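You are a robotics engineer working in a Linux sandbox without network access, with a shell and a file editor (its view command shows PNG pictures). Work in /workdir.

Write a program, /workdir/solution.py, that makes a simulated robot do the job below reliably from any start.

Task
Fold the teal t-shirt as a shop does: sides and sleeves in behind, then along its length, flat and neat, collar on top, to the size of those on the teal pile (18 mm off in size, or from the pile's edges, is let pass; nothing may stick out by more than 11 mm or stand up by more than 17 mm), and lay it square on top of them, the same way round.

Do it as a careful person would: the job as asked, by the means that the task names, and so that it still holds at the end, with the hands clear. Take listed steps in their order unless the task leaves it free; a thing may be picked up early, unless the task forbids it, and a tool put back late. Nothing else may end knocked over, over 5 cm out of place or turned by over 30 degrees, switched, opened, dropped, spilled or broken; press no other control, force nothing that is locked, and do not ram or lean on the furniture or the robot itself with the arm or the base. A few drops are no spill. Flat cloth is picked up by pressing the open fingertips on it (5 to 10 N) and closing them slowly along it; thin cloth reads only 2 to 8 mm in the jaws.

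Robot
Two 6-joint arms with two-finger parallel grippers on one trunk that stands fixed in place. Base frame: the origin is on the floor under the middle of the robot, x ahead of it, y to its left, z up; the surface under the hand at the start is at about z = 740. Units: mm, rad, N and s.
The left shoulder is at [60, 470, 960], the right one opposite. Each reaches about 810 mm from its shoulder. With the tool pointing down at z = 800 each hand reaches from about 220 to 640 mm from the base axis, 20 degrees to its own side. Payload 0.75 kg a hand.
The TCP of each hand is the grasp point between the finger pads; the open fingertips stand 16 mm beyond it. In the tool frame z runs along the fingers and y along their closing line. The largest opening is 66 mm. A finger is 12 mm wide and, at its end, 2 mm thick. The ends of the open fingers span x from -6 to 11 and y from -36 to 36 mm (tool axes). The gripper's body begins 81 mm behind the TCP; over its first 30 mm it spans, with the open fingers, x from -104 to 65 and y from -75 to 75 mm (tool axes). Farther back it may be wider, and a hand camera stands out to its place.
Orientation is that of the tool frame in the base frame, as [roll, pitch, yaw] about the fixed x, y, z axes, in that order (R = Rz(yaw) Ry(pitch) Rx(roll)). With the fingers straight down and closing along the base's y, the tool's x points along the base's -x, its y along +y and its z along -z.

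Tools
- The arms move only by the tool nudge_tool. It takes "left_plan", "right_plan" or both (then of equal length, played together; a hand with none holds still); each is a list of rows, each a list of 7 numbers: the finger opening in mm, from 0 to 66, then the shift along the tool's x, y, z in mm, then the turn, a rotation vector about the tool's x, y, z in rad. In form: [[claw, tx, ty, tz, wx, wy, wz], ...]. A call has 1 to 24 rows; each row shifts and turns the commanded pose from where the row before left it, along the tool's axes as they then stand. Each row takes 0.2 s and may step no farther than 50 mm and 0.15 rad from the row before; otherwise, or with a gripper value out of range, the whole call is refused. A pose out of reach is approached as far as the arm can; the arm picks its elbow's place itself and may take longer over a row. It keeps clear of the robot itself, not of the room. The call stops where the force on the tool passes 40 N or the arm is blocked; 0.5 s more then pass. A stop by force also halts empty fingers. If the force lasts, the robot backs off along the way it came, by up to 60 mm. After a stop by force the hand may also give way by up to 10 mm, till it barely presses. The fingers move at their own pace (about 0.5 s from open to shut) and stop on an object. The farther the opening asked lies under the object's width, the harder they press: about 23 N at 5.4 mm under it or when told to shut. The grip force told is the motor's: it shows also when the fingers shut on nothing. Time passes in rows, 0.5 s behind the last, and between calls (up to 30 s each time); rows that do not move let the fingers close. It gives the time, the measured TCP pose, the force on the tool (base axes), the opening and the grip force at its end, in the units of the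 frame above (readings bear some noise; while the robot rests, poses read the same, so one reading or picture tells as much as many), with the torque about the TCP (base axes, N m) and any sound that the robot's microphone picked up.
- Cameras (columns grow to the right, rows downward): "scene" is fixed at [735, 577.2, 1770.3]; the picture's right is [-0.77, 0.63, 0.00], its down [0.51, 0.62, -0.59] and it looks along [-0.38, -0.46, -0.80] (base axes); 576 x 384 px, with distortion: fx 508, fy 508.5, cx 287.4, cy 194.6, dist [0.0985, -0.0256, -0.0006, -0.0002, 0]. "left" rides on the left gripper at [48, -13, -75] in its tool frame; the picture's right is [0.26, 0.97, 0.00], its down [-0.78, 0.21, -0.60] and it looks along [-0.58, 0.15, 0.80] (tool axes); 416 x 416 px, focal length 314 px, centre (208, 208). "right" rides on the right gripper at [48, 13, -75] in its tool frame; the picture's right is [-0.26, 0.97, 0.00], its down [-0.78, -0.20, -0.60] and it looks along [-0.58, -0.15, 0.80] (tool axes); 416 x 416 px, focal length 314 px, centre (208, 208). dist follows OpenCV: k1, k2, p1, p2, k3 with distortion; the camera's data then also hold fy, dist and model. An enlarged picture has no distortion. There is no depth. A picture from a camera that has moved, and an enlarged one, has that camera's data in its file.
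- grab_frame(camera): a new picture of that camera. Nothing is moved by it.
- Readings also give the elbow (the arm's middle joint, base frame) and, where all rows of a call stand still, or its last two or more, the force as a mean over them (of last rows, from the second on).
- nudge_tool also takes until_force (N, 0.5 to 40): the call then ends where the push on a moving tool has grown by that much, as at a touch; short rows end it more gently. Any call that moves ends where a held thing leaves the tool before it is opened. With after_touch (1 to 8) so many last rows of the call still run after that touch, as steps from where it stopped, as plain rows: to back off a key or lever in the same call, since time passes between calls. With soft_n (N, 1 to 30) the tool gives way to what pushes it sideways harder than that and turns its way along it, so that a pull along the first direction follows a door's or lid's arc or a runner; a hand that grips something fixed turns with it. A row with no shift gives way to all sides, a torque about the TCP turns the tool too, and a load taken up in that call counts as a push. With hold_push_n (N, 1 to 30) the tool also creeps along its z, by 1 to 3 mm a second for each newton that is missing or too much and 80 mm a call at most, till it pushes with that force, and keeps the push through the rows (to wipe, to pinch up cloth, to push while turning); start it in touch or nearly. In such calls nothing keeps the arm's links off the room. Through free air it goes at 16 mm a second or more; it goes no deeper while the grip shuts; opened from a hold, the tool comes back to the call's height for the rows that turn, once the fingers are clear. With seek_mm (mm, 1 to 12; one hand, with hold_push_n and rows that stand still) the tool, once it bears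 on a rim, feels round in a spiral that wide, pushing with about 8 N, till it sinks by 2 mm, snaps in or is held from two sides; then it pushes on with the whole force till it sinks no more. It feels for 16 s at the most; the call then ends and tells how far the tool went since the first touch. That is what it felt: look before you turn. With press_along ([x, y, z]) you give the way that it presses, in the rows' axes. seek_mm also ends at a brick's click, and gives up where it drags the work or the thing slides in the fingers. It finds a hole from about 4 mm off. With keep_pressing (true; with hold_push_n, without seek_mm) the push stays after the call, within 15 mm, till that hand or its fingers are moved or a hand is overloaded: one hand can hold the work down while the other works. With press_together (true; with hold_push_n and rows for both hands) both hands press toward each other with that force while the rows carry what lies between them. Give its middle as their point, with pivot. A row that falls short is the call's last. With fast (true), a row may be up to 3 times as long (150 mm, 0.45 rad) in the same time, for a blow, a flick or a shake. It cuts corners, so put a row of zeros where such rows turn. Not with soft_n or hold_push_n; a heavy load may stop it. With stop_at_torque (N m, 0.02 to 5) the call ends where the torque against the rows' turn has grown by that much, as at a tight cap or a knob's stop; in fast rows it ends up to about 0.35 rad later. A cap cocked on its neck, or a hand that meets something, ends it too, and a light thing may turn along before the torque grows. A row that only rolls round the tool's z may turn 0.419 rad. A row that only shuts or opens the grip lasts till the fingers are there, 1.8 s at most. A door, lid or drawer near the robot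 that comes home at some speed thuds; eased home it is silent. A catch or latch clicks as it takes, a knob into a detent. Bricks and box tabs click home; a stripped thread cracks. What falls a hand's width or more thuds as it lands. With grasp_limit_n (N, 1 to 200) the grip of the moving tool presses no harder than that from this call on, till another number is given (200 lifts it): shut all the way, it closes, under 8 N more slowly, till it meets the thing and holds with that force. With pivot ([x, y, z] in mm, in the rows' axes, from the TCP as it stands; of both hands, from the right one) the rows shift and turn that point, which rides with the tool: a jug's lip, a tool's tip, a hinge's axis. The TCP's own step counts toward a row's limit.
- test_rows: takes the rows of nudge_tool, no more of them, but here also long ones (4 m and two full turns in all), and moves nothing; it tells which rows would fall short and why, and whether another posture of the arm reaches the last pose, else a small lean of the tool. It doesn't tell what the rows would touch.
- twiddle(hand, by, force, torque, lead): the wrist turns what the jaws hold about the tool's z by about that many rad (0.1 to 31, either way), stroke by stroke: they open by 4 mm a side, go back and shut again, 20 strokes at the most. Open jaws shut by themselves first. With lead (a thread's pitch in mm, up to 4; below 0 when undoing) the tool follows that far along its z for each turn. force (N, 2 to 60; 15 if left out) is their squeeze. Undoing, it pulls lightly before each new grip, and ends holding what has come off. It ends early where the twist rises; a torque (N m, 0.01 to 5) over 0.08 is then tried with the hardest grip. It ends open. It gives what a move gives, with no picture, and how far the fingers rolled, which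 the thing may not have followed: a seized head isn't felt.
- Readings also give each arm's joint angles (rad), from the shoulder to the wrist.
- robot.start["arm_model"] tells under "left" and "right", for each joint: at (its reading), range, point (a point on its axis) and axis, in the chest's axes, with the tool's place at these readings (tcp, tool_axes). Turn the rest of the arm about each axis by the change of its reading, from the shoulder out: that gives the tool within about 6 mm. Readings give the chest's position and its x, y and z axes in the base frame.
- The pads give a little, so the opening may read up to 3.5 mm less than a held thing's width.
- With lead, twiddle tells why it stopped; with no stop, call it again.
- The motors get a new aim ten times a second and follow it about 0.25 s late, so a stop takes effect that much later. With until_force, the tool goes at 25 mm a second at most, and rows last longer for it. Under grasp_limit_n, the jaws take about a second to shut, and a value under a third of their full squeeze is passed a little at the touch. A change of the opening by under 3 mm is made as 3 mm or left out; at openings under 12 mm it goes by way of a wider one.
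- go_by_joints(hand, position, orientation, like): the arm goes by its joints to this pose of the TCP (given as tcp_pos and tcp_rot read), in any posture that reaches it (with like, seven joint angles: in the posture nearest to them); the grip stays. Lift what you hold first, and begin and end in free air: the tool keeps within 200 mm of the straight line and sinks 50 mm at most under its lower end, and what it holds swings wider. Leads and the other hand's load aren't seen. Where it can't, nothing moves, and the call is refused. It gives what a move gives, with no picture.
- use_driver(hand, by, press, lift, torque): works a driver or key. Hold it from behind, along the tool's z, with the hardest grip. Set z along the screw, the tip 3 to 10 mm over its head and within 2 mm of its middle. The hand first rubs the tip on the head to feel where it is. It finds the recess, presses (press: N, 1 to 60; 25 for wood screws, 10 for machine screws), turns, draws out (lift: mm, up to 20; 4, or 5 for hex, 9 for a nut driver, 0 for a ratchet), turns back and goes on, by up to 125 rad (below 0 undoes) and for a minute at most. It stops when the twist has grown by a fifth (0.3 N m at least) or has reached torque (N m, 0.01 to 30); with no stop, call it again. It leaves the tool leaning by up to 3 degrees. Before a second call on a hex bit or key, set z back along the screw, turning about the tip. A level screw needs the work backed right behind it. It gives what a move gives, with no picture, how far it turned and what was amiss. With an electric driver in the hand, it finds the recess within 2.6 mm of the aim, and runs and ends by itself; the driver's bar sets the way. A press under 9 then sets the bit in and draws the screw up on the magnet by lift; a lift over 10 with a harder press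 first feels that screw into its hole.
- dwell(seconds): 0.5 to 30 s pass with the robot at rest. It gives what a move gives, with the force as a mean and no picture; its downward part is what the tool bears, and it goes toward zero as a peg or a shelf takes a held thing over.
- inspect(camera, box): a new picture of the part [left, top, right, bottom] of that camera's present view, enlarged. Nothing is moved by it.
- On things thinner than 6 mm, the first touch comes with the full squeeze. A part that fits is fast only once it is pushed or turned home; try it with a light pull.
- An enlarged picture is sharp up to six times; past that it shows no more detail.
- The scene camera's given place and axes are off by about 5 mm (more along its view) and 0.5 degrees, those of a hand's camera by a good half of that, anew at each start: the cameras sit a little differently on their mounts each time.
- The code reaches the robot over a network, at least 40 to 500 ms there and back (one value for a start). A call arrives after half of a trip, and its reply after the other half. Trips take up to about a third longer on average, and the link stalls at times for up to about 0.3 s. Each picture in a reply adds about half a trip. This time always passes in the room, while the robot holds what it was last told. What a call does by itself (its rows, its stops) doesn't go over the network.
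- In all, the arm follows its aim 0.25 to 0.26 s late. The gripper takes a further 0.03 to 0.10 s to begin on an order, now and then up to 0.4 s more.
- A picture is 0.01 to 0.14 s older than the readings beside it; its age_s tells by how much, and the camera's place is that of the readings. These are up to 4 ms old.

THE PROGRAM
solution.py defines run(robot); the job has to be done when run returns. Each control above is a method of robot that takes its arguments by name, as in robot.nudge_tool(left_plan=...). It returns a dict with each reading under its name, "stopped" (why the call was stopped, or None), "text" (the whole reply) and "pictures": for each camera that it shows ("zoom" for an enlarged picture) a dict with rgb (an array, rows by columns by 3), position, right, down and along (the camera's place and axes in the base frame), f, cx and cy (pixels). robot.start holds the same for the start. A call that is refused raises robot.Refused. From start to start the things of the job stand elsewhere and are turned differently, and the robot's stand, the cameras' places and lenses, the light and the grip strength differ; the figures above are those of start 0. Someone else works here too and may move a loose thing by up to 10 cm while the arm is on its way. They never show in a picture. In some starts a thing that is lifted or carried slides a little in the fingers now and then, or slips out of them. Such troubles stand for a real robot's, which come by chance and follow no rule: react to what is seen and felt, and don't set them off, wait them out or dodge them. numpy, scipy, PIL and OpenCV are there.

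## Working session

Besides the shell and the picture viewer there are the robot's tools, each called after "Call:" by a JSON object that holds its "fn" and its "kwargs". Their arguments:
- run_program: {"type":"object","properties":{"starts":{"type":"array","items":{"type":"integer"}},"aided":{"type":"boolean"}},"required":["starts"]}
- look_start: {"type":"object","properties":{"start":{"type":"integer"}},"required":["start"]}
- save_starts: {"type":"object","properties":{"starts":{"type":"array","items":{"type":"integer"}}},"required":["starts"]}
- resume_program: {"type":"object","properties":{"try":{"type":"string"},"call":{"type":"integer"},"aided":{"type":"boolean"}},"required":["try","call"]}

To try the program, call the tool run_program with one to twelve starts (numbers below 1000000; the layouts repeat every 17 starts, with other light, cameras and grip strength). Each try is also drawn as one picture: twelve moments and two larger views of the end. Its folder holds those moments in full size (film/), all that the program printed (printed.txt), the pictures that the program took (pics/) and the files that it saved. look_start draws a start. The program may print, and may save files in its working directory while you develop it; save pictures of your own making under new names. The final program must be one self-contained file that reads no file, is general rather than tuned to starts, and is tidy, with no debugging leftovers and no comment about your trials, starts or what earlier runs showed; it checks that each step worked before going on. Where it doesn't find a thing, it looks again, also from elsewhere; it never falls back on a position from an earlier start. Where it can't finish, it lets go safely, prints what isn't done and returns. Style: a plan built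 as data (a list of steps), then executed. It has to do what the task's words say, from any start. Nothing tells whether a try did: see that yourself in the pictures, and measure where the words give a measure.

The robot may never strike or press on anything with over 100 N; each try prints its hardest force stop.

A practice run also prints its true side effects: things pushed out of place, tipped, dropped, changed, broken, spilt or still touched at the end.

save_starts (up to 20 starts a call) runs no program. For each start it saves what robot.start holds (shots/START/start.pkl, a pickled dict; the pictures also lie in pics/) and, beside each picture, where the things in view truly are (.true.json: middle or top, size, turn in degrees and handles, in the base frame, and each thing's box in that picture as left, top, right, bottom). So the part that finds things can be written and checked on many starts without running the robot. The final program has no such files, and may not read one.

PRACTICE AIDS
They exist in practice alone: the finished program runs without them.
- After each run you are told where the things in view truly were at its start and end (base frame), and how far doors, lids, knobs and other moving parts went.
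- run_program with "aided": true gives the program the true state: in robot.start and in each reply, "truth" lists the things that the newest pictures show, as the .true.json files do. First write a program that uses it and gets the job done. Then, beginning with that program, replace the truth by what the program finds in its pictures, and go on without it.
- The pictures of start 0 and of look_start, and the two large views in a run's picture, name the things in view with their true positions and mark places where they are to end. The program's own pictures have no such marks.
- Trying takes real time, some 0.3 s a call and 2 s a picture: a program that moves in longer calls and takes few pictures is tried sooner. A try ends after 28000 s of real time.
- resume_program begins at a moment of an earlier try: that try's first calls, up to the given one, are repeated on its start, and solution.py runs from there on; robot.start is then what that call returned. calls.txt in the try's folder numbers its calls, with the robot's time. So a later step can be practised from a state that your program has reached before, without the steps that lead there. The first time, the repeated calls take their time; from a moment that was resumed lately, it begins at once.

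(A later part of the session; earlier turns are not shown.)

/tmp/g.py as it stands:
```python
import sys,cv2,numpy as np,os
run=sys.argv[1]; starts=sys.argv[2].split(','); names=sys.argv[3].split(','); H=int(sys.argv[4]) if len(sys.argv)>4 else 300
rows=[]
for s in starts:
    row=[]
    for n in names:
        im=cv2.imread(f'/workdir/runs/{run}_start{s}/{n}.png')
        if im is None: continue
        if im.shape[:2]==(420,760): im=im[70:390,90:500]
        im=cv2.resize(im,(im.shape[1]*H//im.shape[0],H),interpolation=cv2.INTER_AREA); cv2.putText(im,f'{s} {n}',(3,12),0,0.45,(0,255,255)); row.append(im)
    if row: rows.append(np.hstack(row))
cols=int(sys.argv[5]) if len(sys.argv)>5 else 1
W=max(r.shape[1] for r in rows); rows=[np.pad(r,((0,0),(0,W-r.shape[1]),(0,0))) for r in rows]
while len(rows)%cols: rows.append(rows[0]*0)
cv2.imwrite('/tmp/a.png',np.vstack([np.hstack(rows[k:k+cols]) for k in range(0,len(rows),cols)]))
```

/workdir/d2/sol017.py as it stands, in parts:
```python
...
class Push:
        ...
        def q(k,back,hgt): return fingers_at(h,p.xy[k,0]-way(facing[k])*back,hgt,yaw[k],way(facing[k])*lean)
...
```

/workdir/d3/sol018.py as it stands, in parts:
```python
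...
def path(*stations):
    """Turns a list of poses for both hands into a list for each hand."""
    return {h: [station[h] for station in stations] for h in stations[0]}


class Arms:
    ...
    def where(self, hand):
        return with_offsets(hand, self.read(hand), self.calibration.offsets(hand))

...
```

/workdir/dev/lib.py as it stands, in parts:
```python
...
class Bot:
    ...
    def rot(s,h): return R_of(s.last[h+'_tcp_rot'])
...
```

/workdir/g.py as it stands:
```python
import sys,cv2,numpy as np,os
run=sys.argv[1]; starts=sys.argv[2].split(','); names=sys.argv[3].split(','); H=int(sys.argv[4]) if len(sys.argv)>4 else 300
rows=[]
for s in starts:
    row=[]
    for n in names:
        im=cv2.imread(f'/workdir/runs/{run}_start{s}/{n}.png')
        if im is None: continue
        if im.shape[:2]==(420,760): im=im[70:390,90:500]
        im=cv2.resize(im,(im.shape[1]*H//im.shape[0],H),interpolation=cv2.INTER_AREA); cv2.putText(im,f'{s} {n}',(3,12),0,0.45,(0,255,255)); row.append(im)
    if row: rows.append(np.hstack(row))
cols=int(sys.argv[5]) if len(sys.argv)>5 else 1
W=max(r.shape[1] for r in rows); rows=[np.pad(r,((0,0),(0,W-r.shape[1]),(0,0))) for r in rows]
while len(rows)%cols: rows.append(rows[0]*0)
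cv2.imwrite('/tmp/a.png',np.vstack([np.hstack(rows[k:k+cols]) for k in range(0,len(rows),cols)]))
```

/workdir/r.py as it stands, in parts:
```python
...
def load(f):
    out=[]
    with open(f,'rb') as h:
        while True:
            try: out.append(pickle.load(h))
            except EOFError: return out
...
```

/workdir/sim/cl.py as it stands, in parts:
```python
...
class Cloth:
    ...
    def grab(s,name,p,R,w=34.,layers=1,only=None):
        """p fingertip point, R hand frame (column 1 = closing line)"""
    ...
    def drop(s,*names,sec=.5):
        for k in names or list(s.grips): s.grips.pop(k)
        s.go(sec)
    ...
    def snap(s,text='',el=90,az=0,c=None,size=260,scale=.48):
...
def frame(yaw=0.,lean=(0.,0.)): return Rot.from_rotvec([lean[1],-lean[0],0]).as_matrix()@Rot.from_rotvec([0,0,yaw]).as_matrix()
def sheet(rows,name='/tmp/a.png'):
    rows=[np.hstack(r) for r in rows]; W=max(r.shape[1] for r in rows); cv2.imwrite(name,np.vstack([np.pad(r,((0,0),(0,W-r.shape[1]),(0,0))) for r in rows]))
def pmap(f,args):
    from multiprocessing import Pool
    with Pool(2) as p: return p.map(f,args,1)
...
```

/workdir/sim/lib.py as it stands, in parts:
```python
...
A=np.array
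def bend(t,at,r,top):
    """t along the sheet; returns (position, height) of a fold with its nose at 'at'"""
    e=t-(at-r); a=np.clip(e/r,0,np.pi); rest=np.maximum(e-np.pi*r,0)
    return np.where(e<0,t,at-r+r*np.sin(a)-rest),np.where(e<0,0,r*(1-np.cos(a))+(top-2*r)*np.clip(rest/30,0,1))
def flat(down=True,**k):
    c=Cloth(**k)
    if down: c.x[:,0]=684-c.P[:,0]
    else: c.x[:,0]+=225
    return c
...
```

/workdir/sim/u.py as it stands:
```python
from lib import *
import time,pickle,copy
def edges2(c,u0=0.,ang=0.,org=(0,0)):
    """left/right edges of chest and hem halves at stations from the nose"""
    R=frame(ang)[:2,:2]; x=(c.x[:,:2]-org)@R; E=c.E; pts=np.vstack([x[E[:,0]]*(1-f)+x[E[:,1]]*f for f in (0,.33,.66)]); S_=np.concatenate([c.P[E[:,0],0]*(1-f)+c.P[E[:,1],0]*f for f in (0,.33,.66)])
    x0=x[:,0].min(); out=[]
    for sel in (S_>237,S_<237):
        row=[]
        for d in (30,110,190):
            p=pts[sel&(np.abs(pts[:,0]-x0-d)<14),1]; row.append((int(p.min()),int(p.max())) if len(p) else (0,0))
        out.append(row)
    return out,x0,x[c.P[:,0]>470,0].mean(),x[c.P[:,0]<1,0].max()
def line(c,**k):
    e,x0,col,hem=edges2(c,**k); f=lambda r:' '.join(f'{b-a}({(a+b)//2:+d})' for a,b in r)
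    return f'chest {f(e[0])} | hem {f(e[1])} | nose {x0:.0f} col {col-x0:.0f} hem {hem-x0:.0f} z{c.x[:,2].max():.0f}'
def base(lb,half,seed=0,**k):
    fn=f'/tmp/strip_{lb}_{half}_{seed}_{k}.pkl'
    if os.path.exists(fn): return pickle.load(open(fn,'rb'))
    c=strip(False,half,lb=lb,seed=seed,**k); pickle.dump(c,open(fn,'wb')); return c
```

View /tmp/a.png

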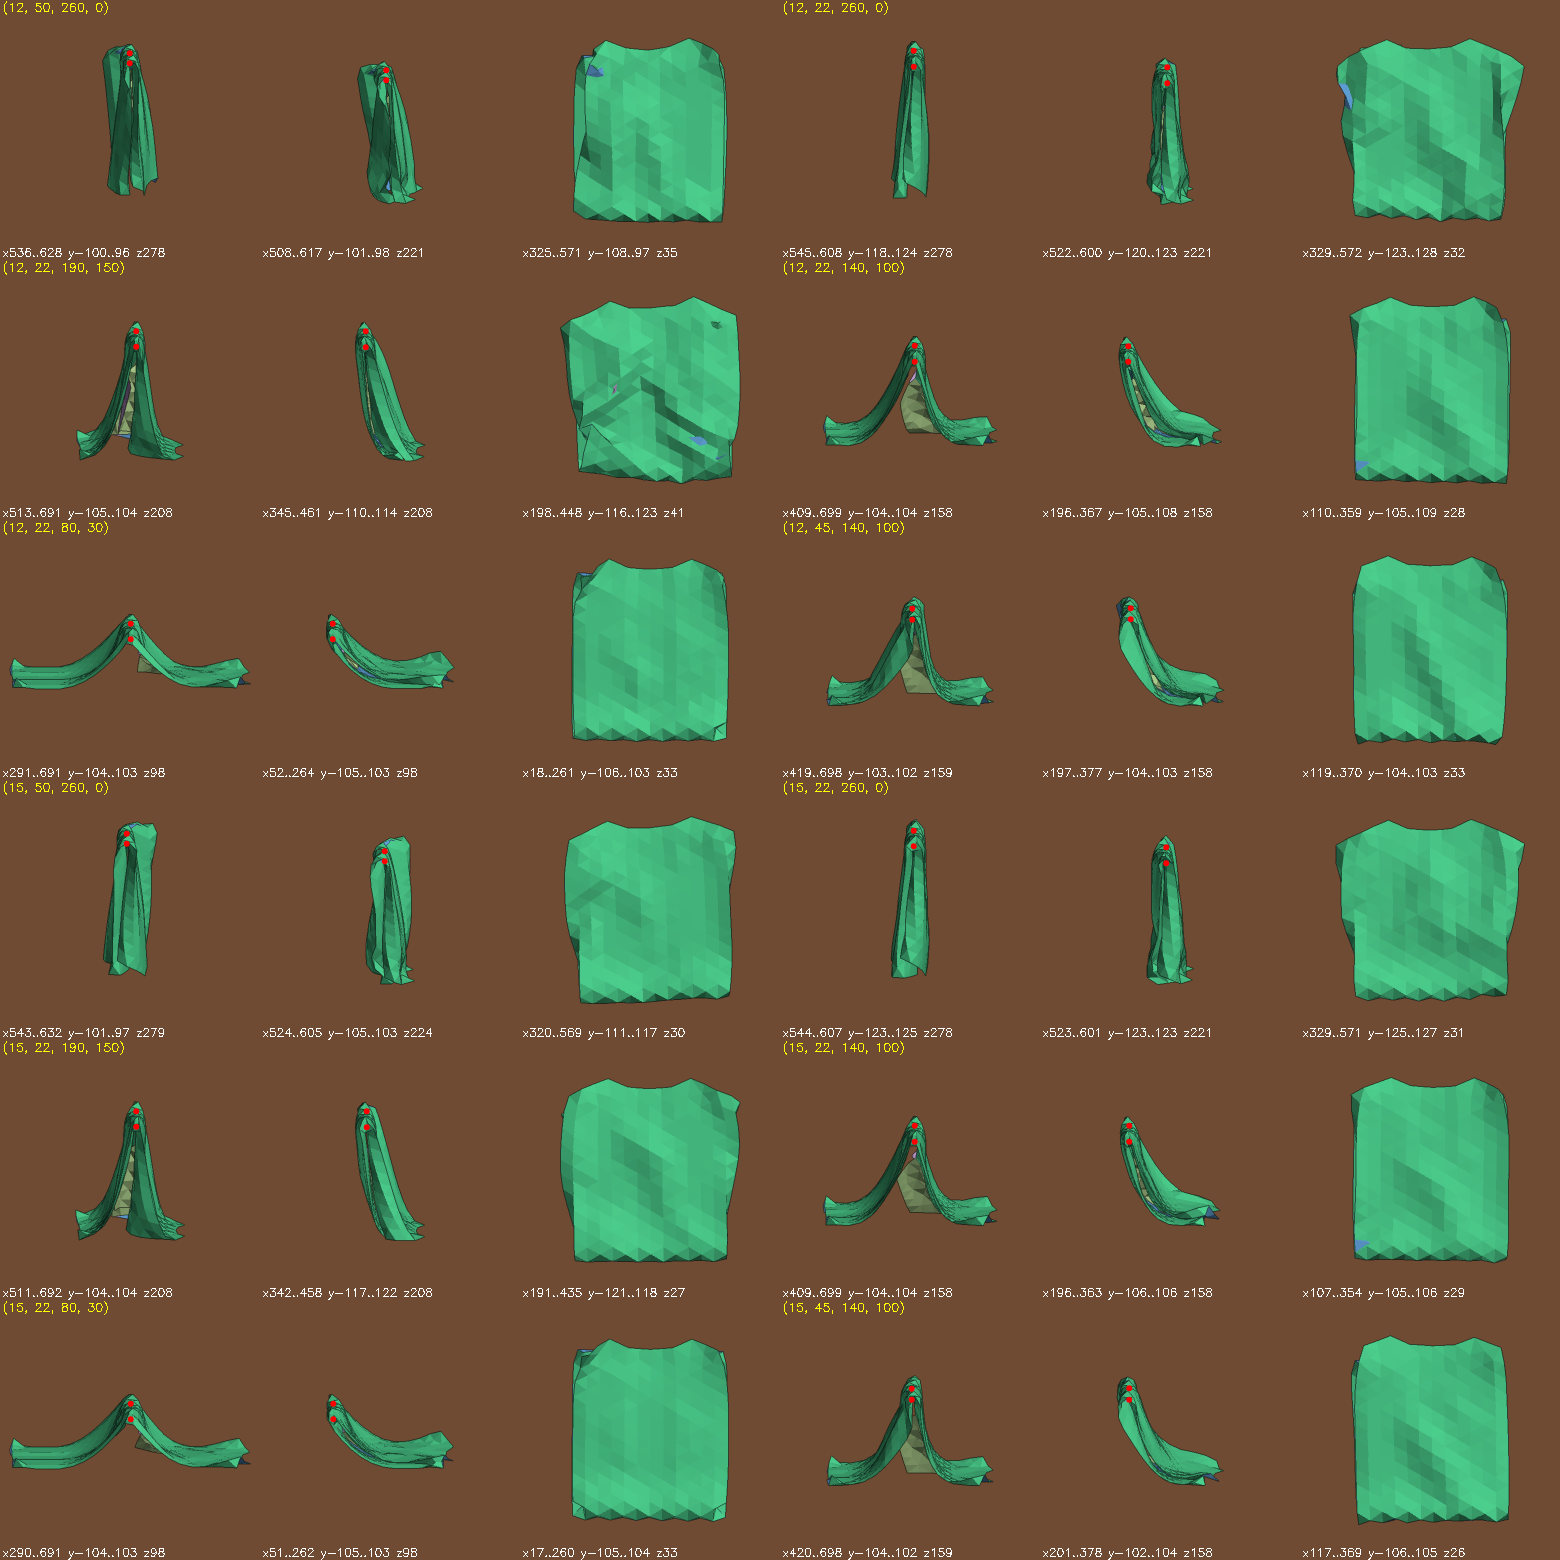

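```bash
cd /workdir/sim; cat > u2.py <<'E'
from u import *
def job(k):
    lb,mode,H,a=k; half=101
    c=base(lb,half); X=225+232; E=215-244+10; c.box=(A([215-122,0,0]),A([122,107,41]),12)
    if mode=='R1':
        c.grab('R',[X,0],frame(1.57),48,1); c.go(.3); Q=lambda x,z,l=0:{'R':(A([x,0,z]),frame(1.57,(l,0)))}
        c.path([Q(X-20,H*.6),Q(X-70,H),Q(X-200,H)],150); c.snap(str(k),25,130,scale=.6); c.path([Q(200,max(H,a)),Q(120,max(H,a),.3)],150); c.snap('',25,130,scale=.6); c.path([Q(E+60,41+50,.35),Q(E,41+18,.35)],150)
    if mode=='R2':
        yy={'R':-a[0],'L':a[1]}
        for h in S: c.grab(h,[X,yy[h]],frame(1.57),48,2 if abs(yy[h])>35 else 1)
        c.go(.3); xr=165; off=(xr-E)*a[0]/150
        Q=lambda x,z,o=0,l=0,hs='LR':{h:(A([x,yy[h]+o,z]),frame(1.57,(l,0))) for h in hs}
        c.path([Q(X+20,H*.5),Q(X+60,H),Q(X-150,H,off*.7),Q(xr,H,off,.3)],150); c.snap(str(k),25,130,scale=.6); c.drop('L',sec=.6); c.snap('',25,130,scale=.6)
        c.path([Q(E+60,41+50,off*.3,.35,'R'),Q(E,41+18,0,.35,'R')],150)
    if mode=='R3':
        box=c.box; c.box=None
        for h,s in S.items(): c.grab(h,[X,s*70],frame(1.57),48,2)
        c.go(.3); Q=lambda x,z,l=0:{h:(A([x,s*70,z]),frame(1.57,(l,0))) for h,s in S.items()}
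        c.path([Q(X+25,56),Q(X+65,112),Q(X+100,140),Q(X-100,140,.35),Q(X-290,70,.35),Q(X-300,18,.35)],150); c.drop(); c.snap(str(k),scale=.75); print('   ',line(c))
        x0=c.x[:,0].min(); s_=np.median(c.P[c.x[:,0]<x0+4,0]); idx=np.argsort(np.hypot((c.P[:,0]-s_-a)/1.5,c.P[:,1]))[:4]; p=A([x0+12+max(a-8,0),0,10.]); R=frame(1.57); to=c.x[idx]-p; to[:,0]=np.clip(to[:,0],-3,3); to[:,1]=np.clip(to[:,1],-12,12); to[:,2]=np.maximum(22-np.abs(c.P[idx,0]-s_-a),0)*.8+3
        c.grips['R']=dict(idx=idx,loc=(c.x[idx]-p)@R,to=to@R,p=p,R=R); c.go(.3); e=x0-25; c.box=(A([e-122,0,0]),A([122,107,41]),12); E=e-234
        Q=lambda x,z,l=0:{'R':(A([x,0,z]),frame(1.57,(l,0)))}
        c.path([Q(x0+12,60),Q(x0-5,H*.85),Q(x0-40,H),Q(e-80,H,.3)],150); c.snap('',25,130,scale=.6); c.path([Q(E+60,41+50,.35),Q(E,41+18,.35)],150)
    c.go(.3); c.drop(); c.snap(scale=.75)
    print(k,line(c),flush=True); return c.frames
if __name__=='__main__':
    for lb in (12,15): base(lb,101)
    K=[(15,'R1',60,110),(15,'R1',100,130),(15,'R1',140,140),(12,'R1',100,130),(15,'R2',130,(45,45)),(15,'R2',130,(25,70)),(12,'R2',130,(35,55)),(15,'R2',130,(0,70)),(15,'R3',100,8),(15,'R3',130,8),(12,'R3',115,8),(15,'R3',115,25)]
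    F=pmap(job,K); sheet([sum(F[k:k+2],[]) for k in range(0,len(F),2)])
E
time python3 u2.py
```

```text
(15, 'R1', 60, 110) chest 34(+7) 100(+2) 106(+9) | hem 113(-7) 198(+1) 203(-2) | nose -30 col 212 hem 227 z91
(15, 'R1', 100, 130) chest 51(+4) 95(+2) 121(+1) | hem 110(-17) 187(-9) 201(-4) | nose -25 col 211 hem 227 z90
(15, 'R1', 140, 140) chest 40(-8) 99(-7) 160(+6) | hem 78(-8) 169(-9) 214(+7) | nose -29 col 216 hem 237 z91
(12, 'R1', 100, 130) chest 62(+0) 105(+2) 121(-6) | hem 93(-6) 177(-2) 207(+7) | nose -25 col 216 hem 239 z92
(15, 'R2', 130, (25, 70)) chest 147(+22) 200(-2) 229(-18) | hem 147(+23) 193(+6) 223(-3) | nose -19 col 228 hem 250 z85
(15, 'R2', 130, (45, 45)) chest 201(-1) 203(-7) 204(-10) | hem 197(-1) 198(-3) 199(-4) | nose -34 col 240 hem 251 z68
(12, 'R2', 130, (35, 55)) chest 156(+23) 151(+11) 149(+6) | hem 166(+17) 181(+1) 211(-18) | nose -33 col 221 hem 246 z84
(15, 'R2', 130, (0, 70)) chest 97(+20) 158(+12) 127(+15) | hem 77(+2) 162(+8) 166(-2) | nose -20 col 216 hem 219 z92
    chest 204(-1) 205(-1) 202(+0) | hem 203(-2) 205(-2) 206(-2) | nose 120 col 250 hem 220 z28
(15, 'R3', 100, 8) chest 159(-6) 199(+7) 201(+13) | hem 118(-2) 163(-10) 200(+6) | nose -134 col 236 hem 230 z79
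    chest 204(-1) 205(-1) 202(+0) | hem 203(-2) 205(-2) 206(-2) | nose 120 col 250 hem 220 z28
(15, 'R3', 130, 8) chest 146(-13) 186(+6) 205(+18) | hem 131(-22) 163(-6) 196(+11) | nose -132 col 237 hem 228 z84
    chest 204(-1) 205(+0) 203(+1) | hem 203(-2) 204(-1) 206(-1) | nose 121 col 249 hem 219 z27
(12, 'R3', 115, 8) chest 129(-9) 187(+0) 198(+9) | hem 89(-1) 144(-2) 199(+0) | nose -130 col 233 hem 228 z87
    chest 204(-1) 205(-1) 202(+0) | hem 203(-2) 205(-2) 206(-2) | nose 120 col 250 hem 220 z28
(15, 'R3', 115, 25) chest 131(-23) 163(+10) 186(+25) | hem 111(-35) 145(-14) 181(+9) | nose -142 col 207 hem 238 z88
real	0m43.979s
user	1m22.296s
sys	0m0.286s
```

View /tmp/a.png

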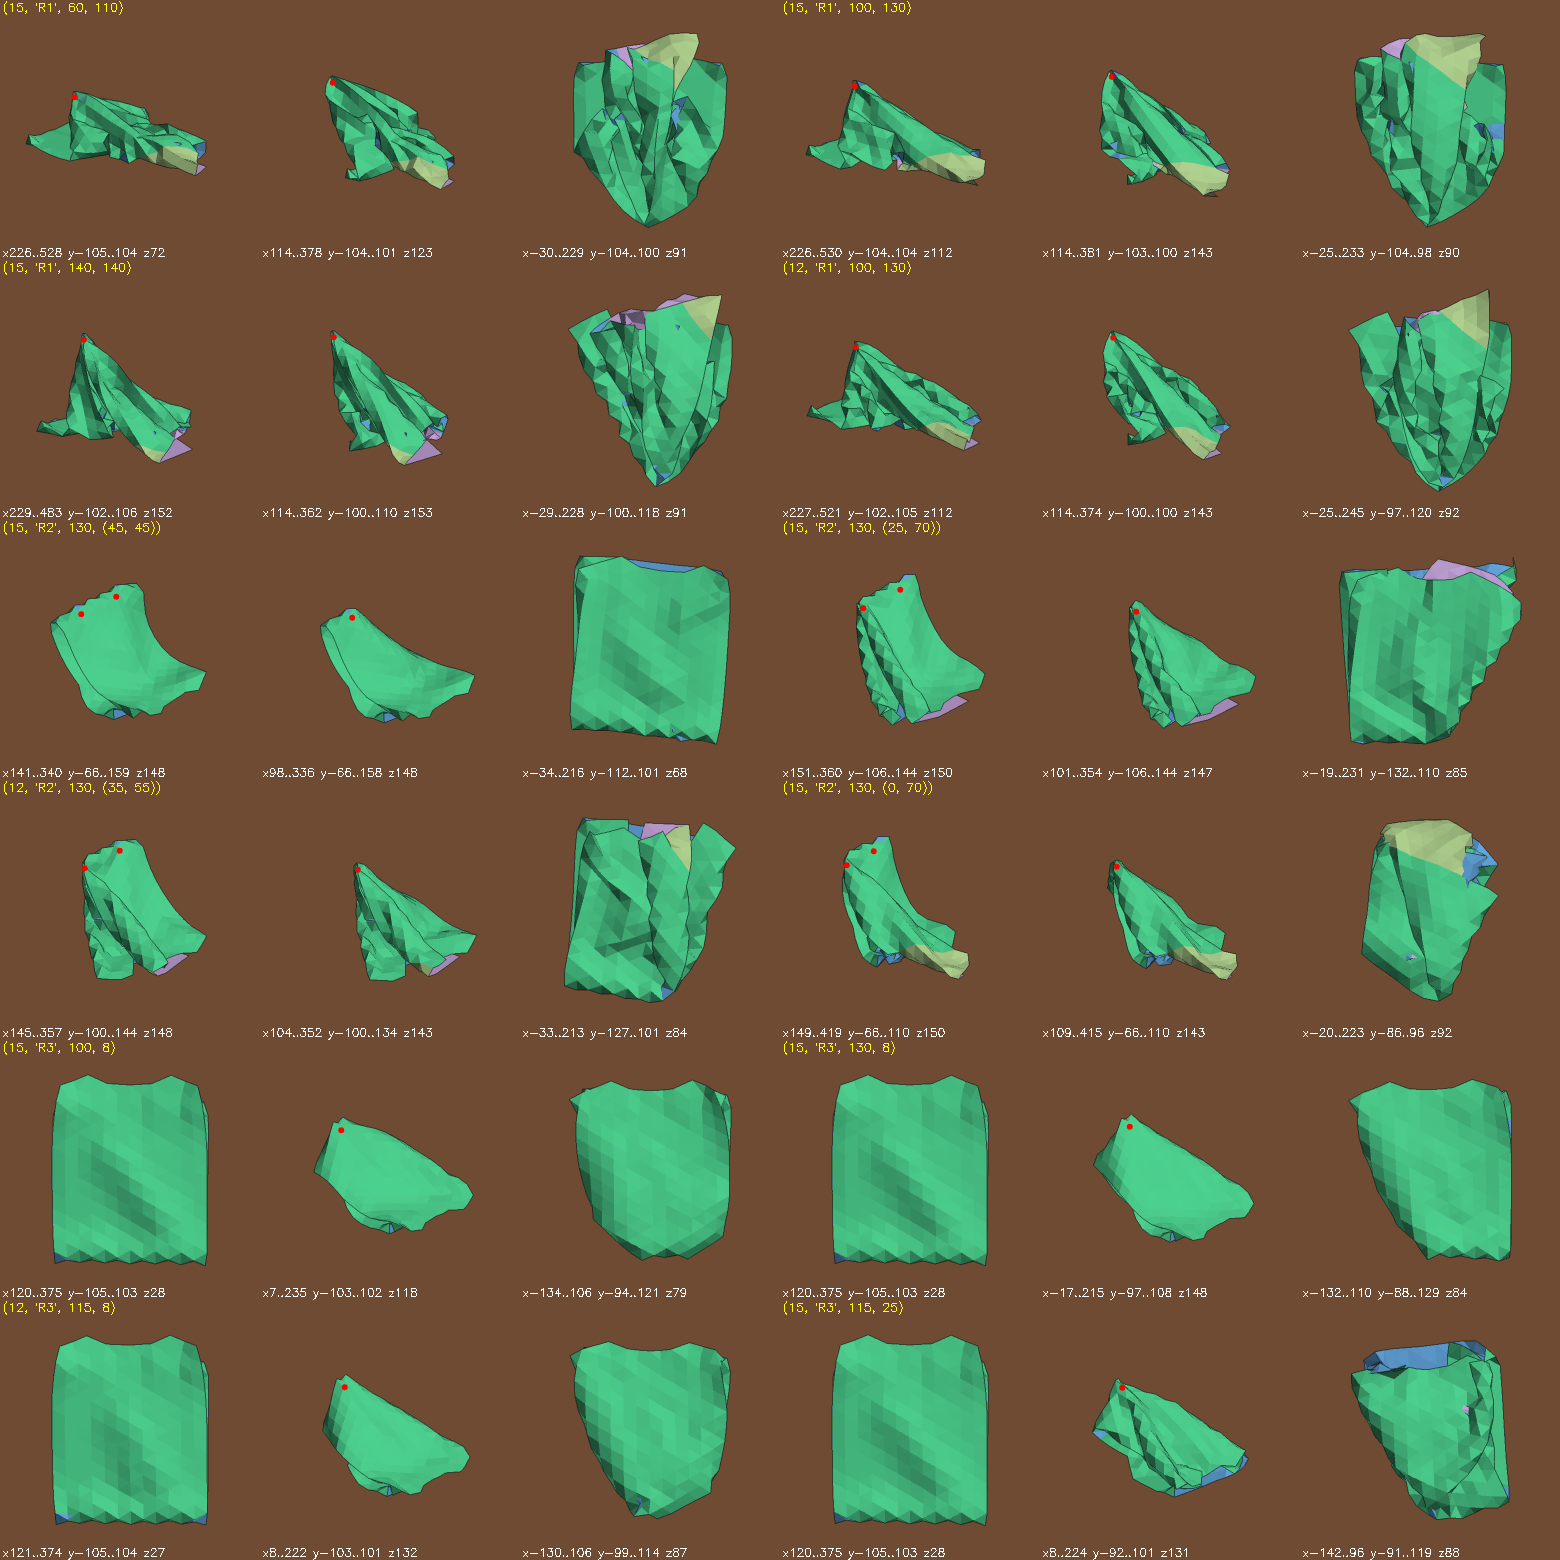

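```bash
cd /workdir/sim; cat >> u.py <<'E'
def taper(lb,hem,col,h=20.,mc=.6,mu=.8):
    fn=f'/tmp/tp_{lb}_{hem}_{col}_{h}_{mc}_{mu}.pkl'
    if os.path.exists(fn): return pickle.load(open(fn,'rb'))
    c=flat(False,lb=lb,h=h,mc=mc,mu=mu); P=c.P
    for s,top in ((1,8),(-1,14)):
        e=A([455.,s*(col-hem)]); e/=np.linalg.norm(e); n=A([-e[1],e[0]])*s; o=A([0,s*hem]); t=(P-o)@n; m=(P[:,1]*s>0)
        p,z=bend(t[m],0.,8.,top); c.x[m,:2]=P[m]+np.outer(p-t[m],n)+[225,0]; c.x[m,2]=TH/2+z
    c.x[:,2]=16+TH-c.x[:,2]; c.go(.6); pickle.dump(c,open(fn+str(os.getpid()),'wb')); os.rename(fn+str(os.getpid()),fn); return c
def pinch(c,name,p,yaw=1.57,w=44.,layers=2,only=None):
    """gathers the cloth between the fingers into a ridge, then holds its upper part"""
    R=frame(yaw); cl,rd=R[:,1],R[:,0]; q=c.x-[*p[:2],0]; a,b=q@cl,q@rd; ok=np.ones(c.n,bool) if only is None else only
    cand=list(np.flatnonzero((np.hypot(a,b)<c.h*.9)&ok)); idx=[]
    for _ in range(layers):
        if not cand: break
        k=max(cand,key=lambda k:c.x[k,2]); same=np.linalg.norm(c.P-c.P[k],axis=1)<c.h*1.9; cand=[j for j in cand if not same[j]]
        dd=np.where(same&ok,np.hypot(a/(w/2),b/13),9); idx+=list(np.argsort(dd)[:4])
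    idx=A(idx); z=c.x[idx,2]; base=max(z.min()-8,TH/2); to=A([*p[:2],0])+np.outer(np.clip(a[idx],-3,3),cl)+np.outer(b[idx],rd); to[:,2]=base+(w/2-np.abs(a[idx]))*.9+(z-z.min())*.3
    to[:,2]+=max(0,TH/2-to[:,2].min()); p=A([*p[:2],base]); c.grips[name]=dict(idx=idx,loc=(c.x[idx]-p)@R,to=(to-p)@R,p=p,R=R)
def judge(c,**k):
    e,x0,col,hem=edges2(c,**k); e=A(e); lo,hi=e[...,0].min(0),e[...,1].max(0)
    return (hi-lo).tolist(),int(hi.max()-lo.min())
E
cat > u3.py <<'E'
from u import *
def job(k):
    col,inset,lb,h,seed=k; r=np.random.default_rng(seed)
    c=taper(lb,97,col,h); X=225+234; y=(97+col)/2-inset; e=r.normal(0,2.5,(2,2)); P={n:A([X,s*y])+e[i] for i,(n,s) in enumerate(S.items())}
    for n in S: pinch(c,n,P[n])
    c.go(.3); Q=lambda x,z,l=0:{n:(A([P[n][0]-X+x,P[n][1],z]),frame(1.57,(l,0))) for n in S}
    c.path([Q(X+24,60),Q(X+84,170),Q(X+120,260)]); c.go(1.5); E=X+120-236
    c.path([Q(E+dx,z,.35) for dx,z in ((210,203),(151,138),(85,74),(38,38),(0,18))],150); c.go(.3); c.drop()
    return judge(c),edges2(c)[0][0][2]
if __name__=='__main__':
    M=[(13,20.,1),(16,20.,2),(14,17.,3),(17,17.,4),(15,18.5,5)]
    for col in (84,97):
        for inset in (22,36,48):
            F=pmap(job,[(col,inset,*m) for m in M]); print(col,inset,'nose',[f[0][0][0] for f in F],'chest end',[f[1][1]-f[1][0] for f in F],'all',[f[0][1] for f in F],flush=True)
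E
time python3 u3.py; cd ..; for s in 7 13 15; do grep -h -E "TRUTH" runs/014_start$s/log.txt | grep -o "'top_z': [0-9]*" | cut -d' ' -f2 | tr '\n' ' '; echo; done
python3 - <<'E'
import json,glob
seen={}
for f in sorted(glob.glob('shots/*/pics/*.true.json')):
    s=int(f.split('/')[1]); t=json.load(open(f)); t=t if isinstance(t,list) else t.get('things',t)
    for u in t:
        if s<17 and isinstance(u,dict) and any(k in u['name'] for k in ('leaflet','folded','blank','flat')): seen.setdefault(s,{}).setdefault(u['name'][:12],{k:u[k] for k in u if k in('centre','size','yaw','top')})
for s in sorted(seen): print(s,str(seen[s]).replace('.0','').replace("'",''))
E
```

```text
84 22 nose [197, 173, 181, 179, 188] chest end [175, 179, 186, 184, 253] all [233, 217, 196, 209, 253]
84 36 nose [189, 183, 181, 174, 188] chest end [187, 182, 180, 174, 199] all [208, 206, 202, 200, 206]
84 48 nose [178, 176, 168, 175, 182] chest end [181, 181, 184, 173, 193] all [182, 185, 196, 187, 193]
97 22 nose [203, 205, 203, 204, 199] chest end [246, 268, 251, 274, 253] all [246, 268, 251, 274, 253]
97 36 nose [201, 205, 199, 204, 190] chest end [244, 232, 235, 244, 224] all [244, 232, 235, 244, 224]
97 48 nose [199, 197, 202, 200, 187] chest end [207, 219, 218, 233, 221] all [208, 219, 226, 233, 221]
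964 871 772 772 763 770 780 
966 873 779 762 766 769 818 
961 866 773 767 764 768 777 
1 {folded teal : {centre: [460, -521, 771], size: [215, 244, 21], yaw: -58}}
2 {box leaflet: {centre: [747, 480, 873], size: [420, 193, 265], yaw: -90}}
4 {box leaflet: {centre: [747, 380, 873], size: [420, 193, 265], yaw: -90}}
7 {folded teal : {centre: [401, -412, 771], size: [215, 244, 21], yaw: -104}}
real	1m42.084s
user	2m52.464s
sys	0m0.900s
```

```bash
cd /workdir/sim; cat > u4.py <<'E'
from u3 import *
if __name__=='__main__':
    M=[(19,20.,1),(22,20.,2),(19,17.,3),(22,17.,4)]
    for m in M: print(m,taper(m[0],97,97,m[1]).x[:,2].max().round(),end=' ')
    print()
    for col in (80,88,97):
        for inset in (24,38,52):
            F=pmap(job,[(col,inset,*m) for m in M]); print(col,inset,'nose',[f[0][0][0] for f in F],'chest end',[f[1][1]-f[1][0] for f in F],'all',[f[0][1] for f in F],flush=True)
E
cat > u5.py <<'E'
from u import *
def two(k,snap=False):
    lb,h,seed=k['m']; r=np.random.default_rng(seed); T=k.get('T',175); y=102-k.get('inset',26); sd=k.get('sd',2.)
    c=taper(lb,k.get('hem',97),k.get('col',104),h); X=225+T; P={n:A([X,s*y])+r.normal(0,sd,2) for n,s in S.items()}
    for n in S: pinch(c,n,P[n],layers=k.get('l1',2))
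    c.go(.3); Q=lambda x,z,l=0:{n:(A([P[n][0]+x,P[n][1],z]),frame(1.57,(l,0))) for n in S}
    H=T+k.get('dH',0); p=H-k.get('dp',25); D1=k.get('D1',0)
    c.path([Q(p*.17,H*.3),Q(p*.45,H*.68),Q(p*.8,H*.95),Q(p,H)],160); c.go(.4)
    if snap: c.snap(str(k)[:40],10,90,scale=.55)
    c.path([Q(p*a-D1*(1-a),H*b,.3) for a,b in ((.93,.8),(.66,.48),(.36,.25),(.1,.11),(0,.08))],150); c.go(.2); c.drop()
    nose=c.x[:,0].min(); col=c.x[c.P[:,0]>470,0].mean(); o=f'nose {nose:.0f} hem {c.x[c.P[:,0]<1,0].mean()-nose:.0f} col {col-nose:.0f} z{c.x[:,2].max():.0f}'
    if snap: c.snap(o,scale=.6)
    X=col-k.get('chest',243); P={n:A([X,s*y])+r.normal(0,sd,2) for n,s in S.items()}; offs=k.get('offs',(0,0))
    for n,f in zip(S,offs): pinch(c,n,P[n],1.57+f,layers=k.get('l2',2),only=c.P[:,0]>T+5)
    c.go(.3); al=k.get('turn',0.); u=A([np.cos(al),np.sin(al)]); v=A([-u[1],u[0]]); edge=A([nose-8-107*abs(np.sin(al)),-k.get('side',0)]); mid=edge-122*u
    c.box=(A([*mid,0]),A([122,107,41]),10,al); M=(P['L']+P['R'])/2; rot=lambda a:frame(a)[:2,:2]
    def G(m,a,z,l=0): return {n:(A([*(m+rot(a)@(P[n]-M)),z]),frame(1.57+a+f*k.get('keep',1),rot(a)@A([l,0]))) for n,f in zip(S,offs)}
    H=k.get('H',110); ov=k.get('over',.5)*al*60
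    c.path([G(M+[-5,0],0,50),G(M+[-25,0],al*.2,H*.85),G((M+edge)/2+[-20,0]+v*ov*.0-v*ov,al*.7,H,.2),G(edge-20*u-v*ov,al*1.1,H,.3),G(edge-90*u-v*ov*.5,al*1.05,H,.3)],150)
    if snap: c.snap('',25,120,scale=.6)
    c.path([G(edge-160*u,al,41+(H-41)*.75,.3),G(edge-205*u,al,41+32,.3),G(edge-234*u,al,41+16,.3)],150); c.go(.2); c.drop()
    if snap: c.snap(scale=.75,az=np.degrees(al),c=A([*mid,0]))
    return o+' | '+line(c,ang=al,org=mid),c.frames
def job(k): return two(k,True)
if __name__=='__main__':
    K=[dict(m=m,**k) for k in (dict(),dict(turn=.45,side=35),dict(l2=1,T=160)) for m in ((15,20.,1),(19,17.,3),(22,20.,2),(21,17.,5))]
    F=pmap(job,K)
    for k,f in zip(K,F): print(k,f[0])
    sheet([sum([f[1] for f in F[k:k+2]],[]) for k in (0,4,8)])
E
time python3 u4.py; time python3 u5.py
```

```text
(19, 20.0, 1) 19.0 (22, 20.0, 2) 19.0 (19, 17.0, 3) 9.0 (22, 17.0, 4) 9.0 
80 24 nose [188, 174, 176, 175] chest end [170, 168, 174, 173] all [219, 219, 201, 199]
80 38 nose [171, 170, 174, 173] chest end [169, 169, 173, 173] all [205, 197, 185, 189]
80 52 nose [174, 172, 173, 174] chest end [168, 169, 172, 172] all [186, 188, 182, 183]
88 24 nose [197, 203, 198, 196] chest end [235, 250, 251, 253] all [235, 250, 251, 253]
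88 38 nose [183, 195, 191, 192] chest end [216, 219, 214, 219] all [216, 219, 214, 219]
88 52 nose [191, 189, 183, 189] chest end [205, 208, 186, 197] all [205, 208, 191, 197]
97 24 nose [206, 202, 205, 204] chest end [256, 253, 253, 262] all [256, 253, 253, 262]
97 38 nose [207, 207, 203, 201] chest end [240, 231, 238, 244] all [240, 231, 238, 244]
97 52 nose [205, 204, 203, 203] chest end [218, 222, 219, 234] all [218, 222, 220, 234]
{'m': (15, 20.0, 1)} nose 377 hem 155 col 310 z31 | chest 203(+6) 205(+3) 206(-1) | hem 204(+4) 205(+2) 215(+0) | nose -136 col 247 hem 260 z67
{'m': (19, 17.0, 3)} nose 389 hem 143 col 298 z24 | chest 202(+4) 210(+0) 220(-7) | hem 204(+2) 203(-5) 205(-14) | nose -138 col 251 hem 235 z62
{'m': (22, 20.0, 2)} nose 373 hem 151 col 314 z26 | chest 204(-2) 208(-3) 216(-7) | hem 203(-6) 203(-9) 201(-11) | nose -128 col 240 hem 233 z69
{'m': (21, 17.0, 5)} nose 385 hem 140 col 304 z24 | chest 202(+1) 211(-3) 220(-6) | hem 202(-1) 203(-3) 202(-4) | nose -127 col 241 hem 228 z65
{'m': (15, 20.0, 1), 'turn': 0.45, 'side': 35} nose 377 hem 155 col 310 z31 | chest 202(+2) 204(+5) 213(-2) | hem 204(-4) 214(-8) 216(-12) | nose -140 col 245 hem 242 z67
{'m': (19, 17.0, 3), 'turn': 0.45, 'side': 35} nose 389 hem 143 col 298 z24 | chest 203(+0) 213(-3) 220(-6) | hem 203(-3) 206(-9) 208(-20) | nose -129 col 249 hem 231 z65
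{'m': (22, 20.0, 2), 'turn': 0.45, 'side': 35} nose 373 hem 151 col 314 z26 | chest 204(+6) 213(-2) 221(-10) | hem 207(+2) 206(-9) 207(-21) | nose -120 col 246 hem 264 z72
{'m': (21, 17.0, 5), 'turn': 0.45, 'side': 35} nose 385 hem 140 col 304 z24 | chest 203(+1) 215(-3) 223(-6) | hem 202(-1) 203(-5) 200(-7) | nose -127 col 240 hem 228 z66
{'m': (15, 20.0, 1), 'l2': 1, 'T': 160} nose 361 hem 141 col 326 z25 | chest 184(-8) 199(-10) 234(-11) | hem 185(-7) 203(-11) 200(-6) | nose -78 col 223 hem 253 z80
{'m': (19, 17.0, 3), 'l2': 1, 'T': 160} nose 374 hem 132 col 313 z24 | chest 168(+1) 204(-6) 233(-13) | hem 199(-1) 202(-4) 163(-2) | nose -121 col 243 hem 218 z76
{'m': (22, 20.0, 2), 'l2': 1, 'T': 160} nose 370 hem 129 col 315 z27 | chest 168(-18) 197(-10) 234(-12) | hem 188(-15) 201(-12) 204(-5) | nose -110 col 241 hem 255 z85
{'m': (21, 17.0, 5), 'l2': 1, 'T': 160} nose 374 hem 125 col 319 z23 | chest 168(+1) 212(-4) 253(-8) | hem 199(-3) 201(-5) 190(-6) | nose -123 col 241 hem 230 z75
real	1m27.006s
user	2m43.091s
sys	0m0.507s

real	0m47.418s
user	1m28.447s
sys	0m0.186s
```

View /tmp/a.png

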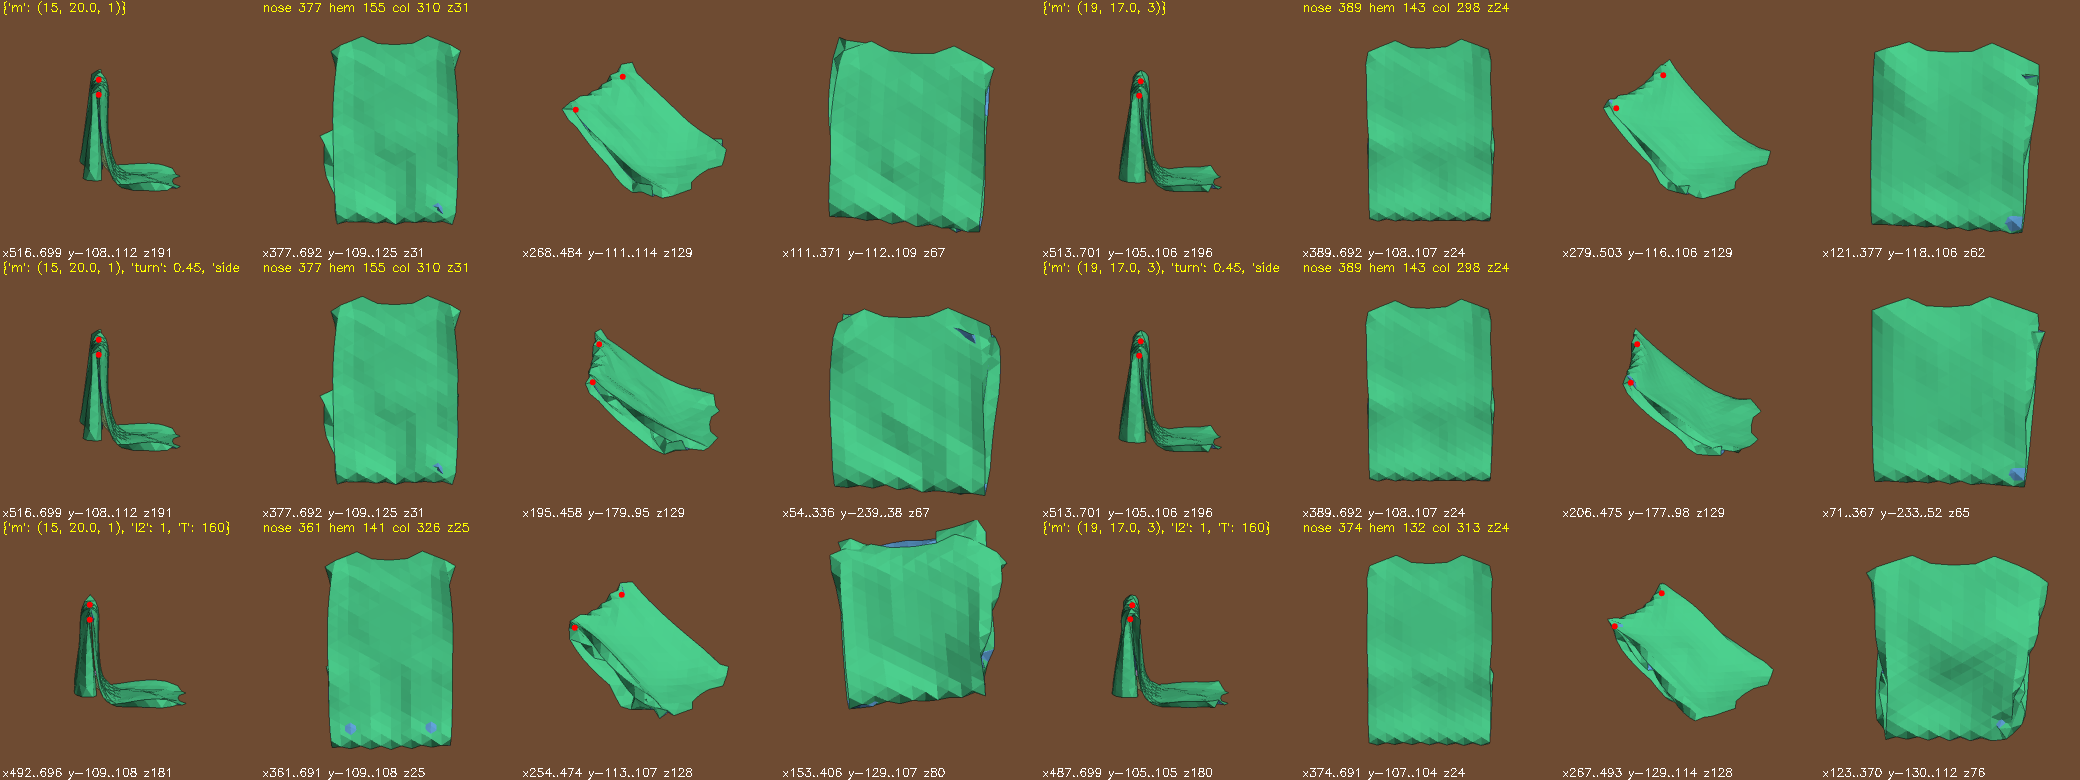

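```bash
cd /workdir; python3 g.py 018 1,4,6,9,13,16 f1,g0 400 2; for s in 1 4 6 9 13 16 5 7 11 15; do echo "== $s $(grep -h layout runs/018_start$s/log.txt | grep -o -E "'(halves|short|inset|sym|lw|wipe1)': (\([0-9, ]*\)|[0-9.]*)" | tr -d "'" | tr '\n' ' ')"; grep -h -E "^F[01]" runs/018_start$s/log.txt | sed 's/\. / /g; s/  */ /g' | cut -c1-230; done
```

```text
== 1 halves: (103, 103) wipe1: 14 short: 3 lw: 48.0 inset: 38 sym: 1.0 
F0 [301 128.] [-0.098 0.995] [ 1 1 1 1 1 -1 -1 -1 -1 -1 1 -1 1 1 1 -1 -1 -0 1 -0.] [266 267 267 267 265 265 266 267 267.] [-248 231.] [-86 -90.]
F1 [ 418 -110.] [-0.078 0.997] [187 187 186 185 183 183 185 185 187 189 191 193 195 195 195 197 195.] [ -0 478.] [165 1.]
== 4 halves: (100, 107) wipe1: 14 short: 9 lw: 48.0 inset: 46 sym: 1.0 
F0 [302 128.] [-0.132 0.991] [ 2 1 -0 -1 -1 -1 0 1 1 0 -0 -1 -0 -0 -1 -1 -0 1 2 2.] [268 268 266 263 262 262 262 262 260.] [-246 239.] [-83 -98.]
F1 [ 434 -101.] [-0.151 0.989] [201 194 194 191 188 186 184 185 186 185 185 184 183 181 182 184 187.] [ -0 482.] [167 -3.]
== 6 halves: (103, 103) wipe1: 14 short: 9 lw: 56.0 inset: 54 sym: 0.0 
F0 [298 127.] [-0.113 0.994] [ 2 4 2 1 -1 -1 -2 -2 -2 -2 -0 -1 1 0 1 0 2 2 2 -1.] [272 271 269 268 267 268 266 264 262.] [-256 223.] [ -98 -101.]
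F1 [ 421 -117.] [-0.117 0.993] [188 186 186 182 181 178 176 176 175 176 179 181 183 186 191 194 193.] [ 0 481.] [165 -9.]
== 9 halves: (100, 107) wipe1: 22 short: 3 lw: 56.0 inset: 38 sym: 1.0 
F0 [294 127.] [-0.127 0.992] [ 1 0 2 -1 -1 -2 -0 -1 -1 -2 1 1 1 -0 -1 1 1 -0 1 1.] [268 266 266 265 266 266 264 266 262.] [-252 221.] [-92 -95.]
F1 [ 421 -113.] [-0.139 0.99 ] [192 190 188 185 179 176 176 175 174 178 179 180 182 184 186 190 188.] [ -0 475.] [164 -2.]
== 13 halves: (103, 103) wipe1: 22 short: 9 lw: 48.0 inset: 46 sym: 1.0 
F0 [301 128.] [-0.117 0.993] [ 2 1 1 1 0 0 -0 -1 -1 -1 -0 -0 -0 -1 -1 0 0 2 2 1.] [275 274 272 272 272 270 270 268 265.] [-249 230.] [-87 -96.]
F1 [ 423 -108.] [-0.114 0.993] [185 188 185 182 180 179 179 179 178 180 181 182 183 187 187 190 189.] [ -0 479.] [167 -3.]
== 16 halves: (100, 107) wipe1: 22 short: 9 lw: 48.0 inset: 54 sym: 0.0 
F0 [304 128.] [-0.129 0.992] [ 5 2 2 1 -1 -2 -1 -1 -2 -2 -1 -1 -0 -0 1 0 2 3 3 4.] [264 264 262 262 260 260 260 260 260.] [-245 235.] [-80 -93.]
F1 [ 432 -102.] [-0.135 0.991] [200 196 190 188 188 187 188 188 188 188 187 189 190 190 192 192 188.] [ 0 478.] [166 1.]
== 5 halves: (103, 103) wipe1: 14 short: 9 lw: 56.0 inset: 38 sym: 0.0 
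F0 [295 127.] [-0.117 0.993] [ 2 2 2 -1 -1 -1 -3 -2 -2 -1 1 3 2 0 2 -1 -1 -1 -2 0.] [280 280 276 278 275 274 274 274 275.] [-248 229.] [-84 -99.]
F1 [ 424 -109.] [-0.135 0.991] [184 186 217 218 200 180 170 174 178 187 186 189 190 190 192 192 192.] [ -0 481.] [168 -5.]
== 7 halves: (100, 107) wipe1: 22 short: 3 lw: 56.0 inset: 46 sym: 1.0 
F0 [300 128.] [-0.131 0.991] [ 4 2 1 -0 -1 -1 -1 -1 -1 -1 -0 1 0 -0 -1 -0 0 1 1 0.] [264 264 262 261 260 261 262 260 261.] [-246 231.] [-82 -92.]
F1 [ 434 -100.] [-0.116 0.993] [203 200 197 196 193 192 192 190 191 190 190 192 192 192 191 190 185.] [ 0 477.] [167 -1.]
== 11 halves: (103, 103) wipe1: 22 short: 3 lw: 48.0 inset: 54 sym: 1.0 
F0 [297 127.] [-0.109 0.994] [ 0 1 0 -1 0 0 0 -0 -0 1 -1 -1 -1 0 -1 -1 -0 1 2 2.] [266 266 265 264 262 263 265 266 264.] [-249 229.] [-86 -94.]
F1 [ 425 -109.] [-0.104 0.995] [197 199 199 198 195 195 197 198 197 195 197 198 198 200 202 203 201.] [ 0 477.] [165 1.]
== 15 halves: (100, 107) wipe1: 22 short: 9 lw: 48.0 inset: 38 sym: 0.0 
F0 [301 128.] [-0.038 0.999] [11 5 4 1 1 -2 -3 -4 -4 -5 -2 -1 0 -0 1 0 2 5 6 7.] [272 272 268 268 264 264 264 260 260.] [-245 238.] [ -82 -102.]
F1 [ 414 -114.] [-0.053 0.999] [210 209 203 202 199 198 196 195 196 194 196 194 196 196 198 196 192.] [ -0 479.] [167 -6.]
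```

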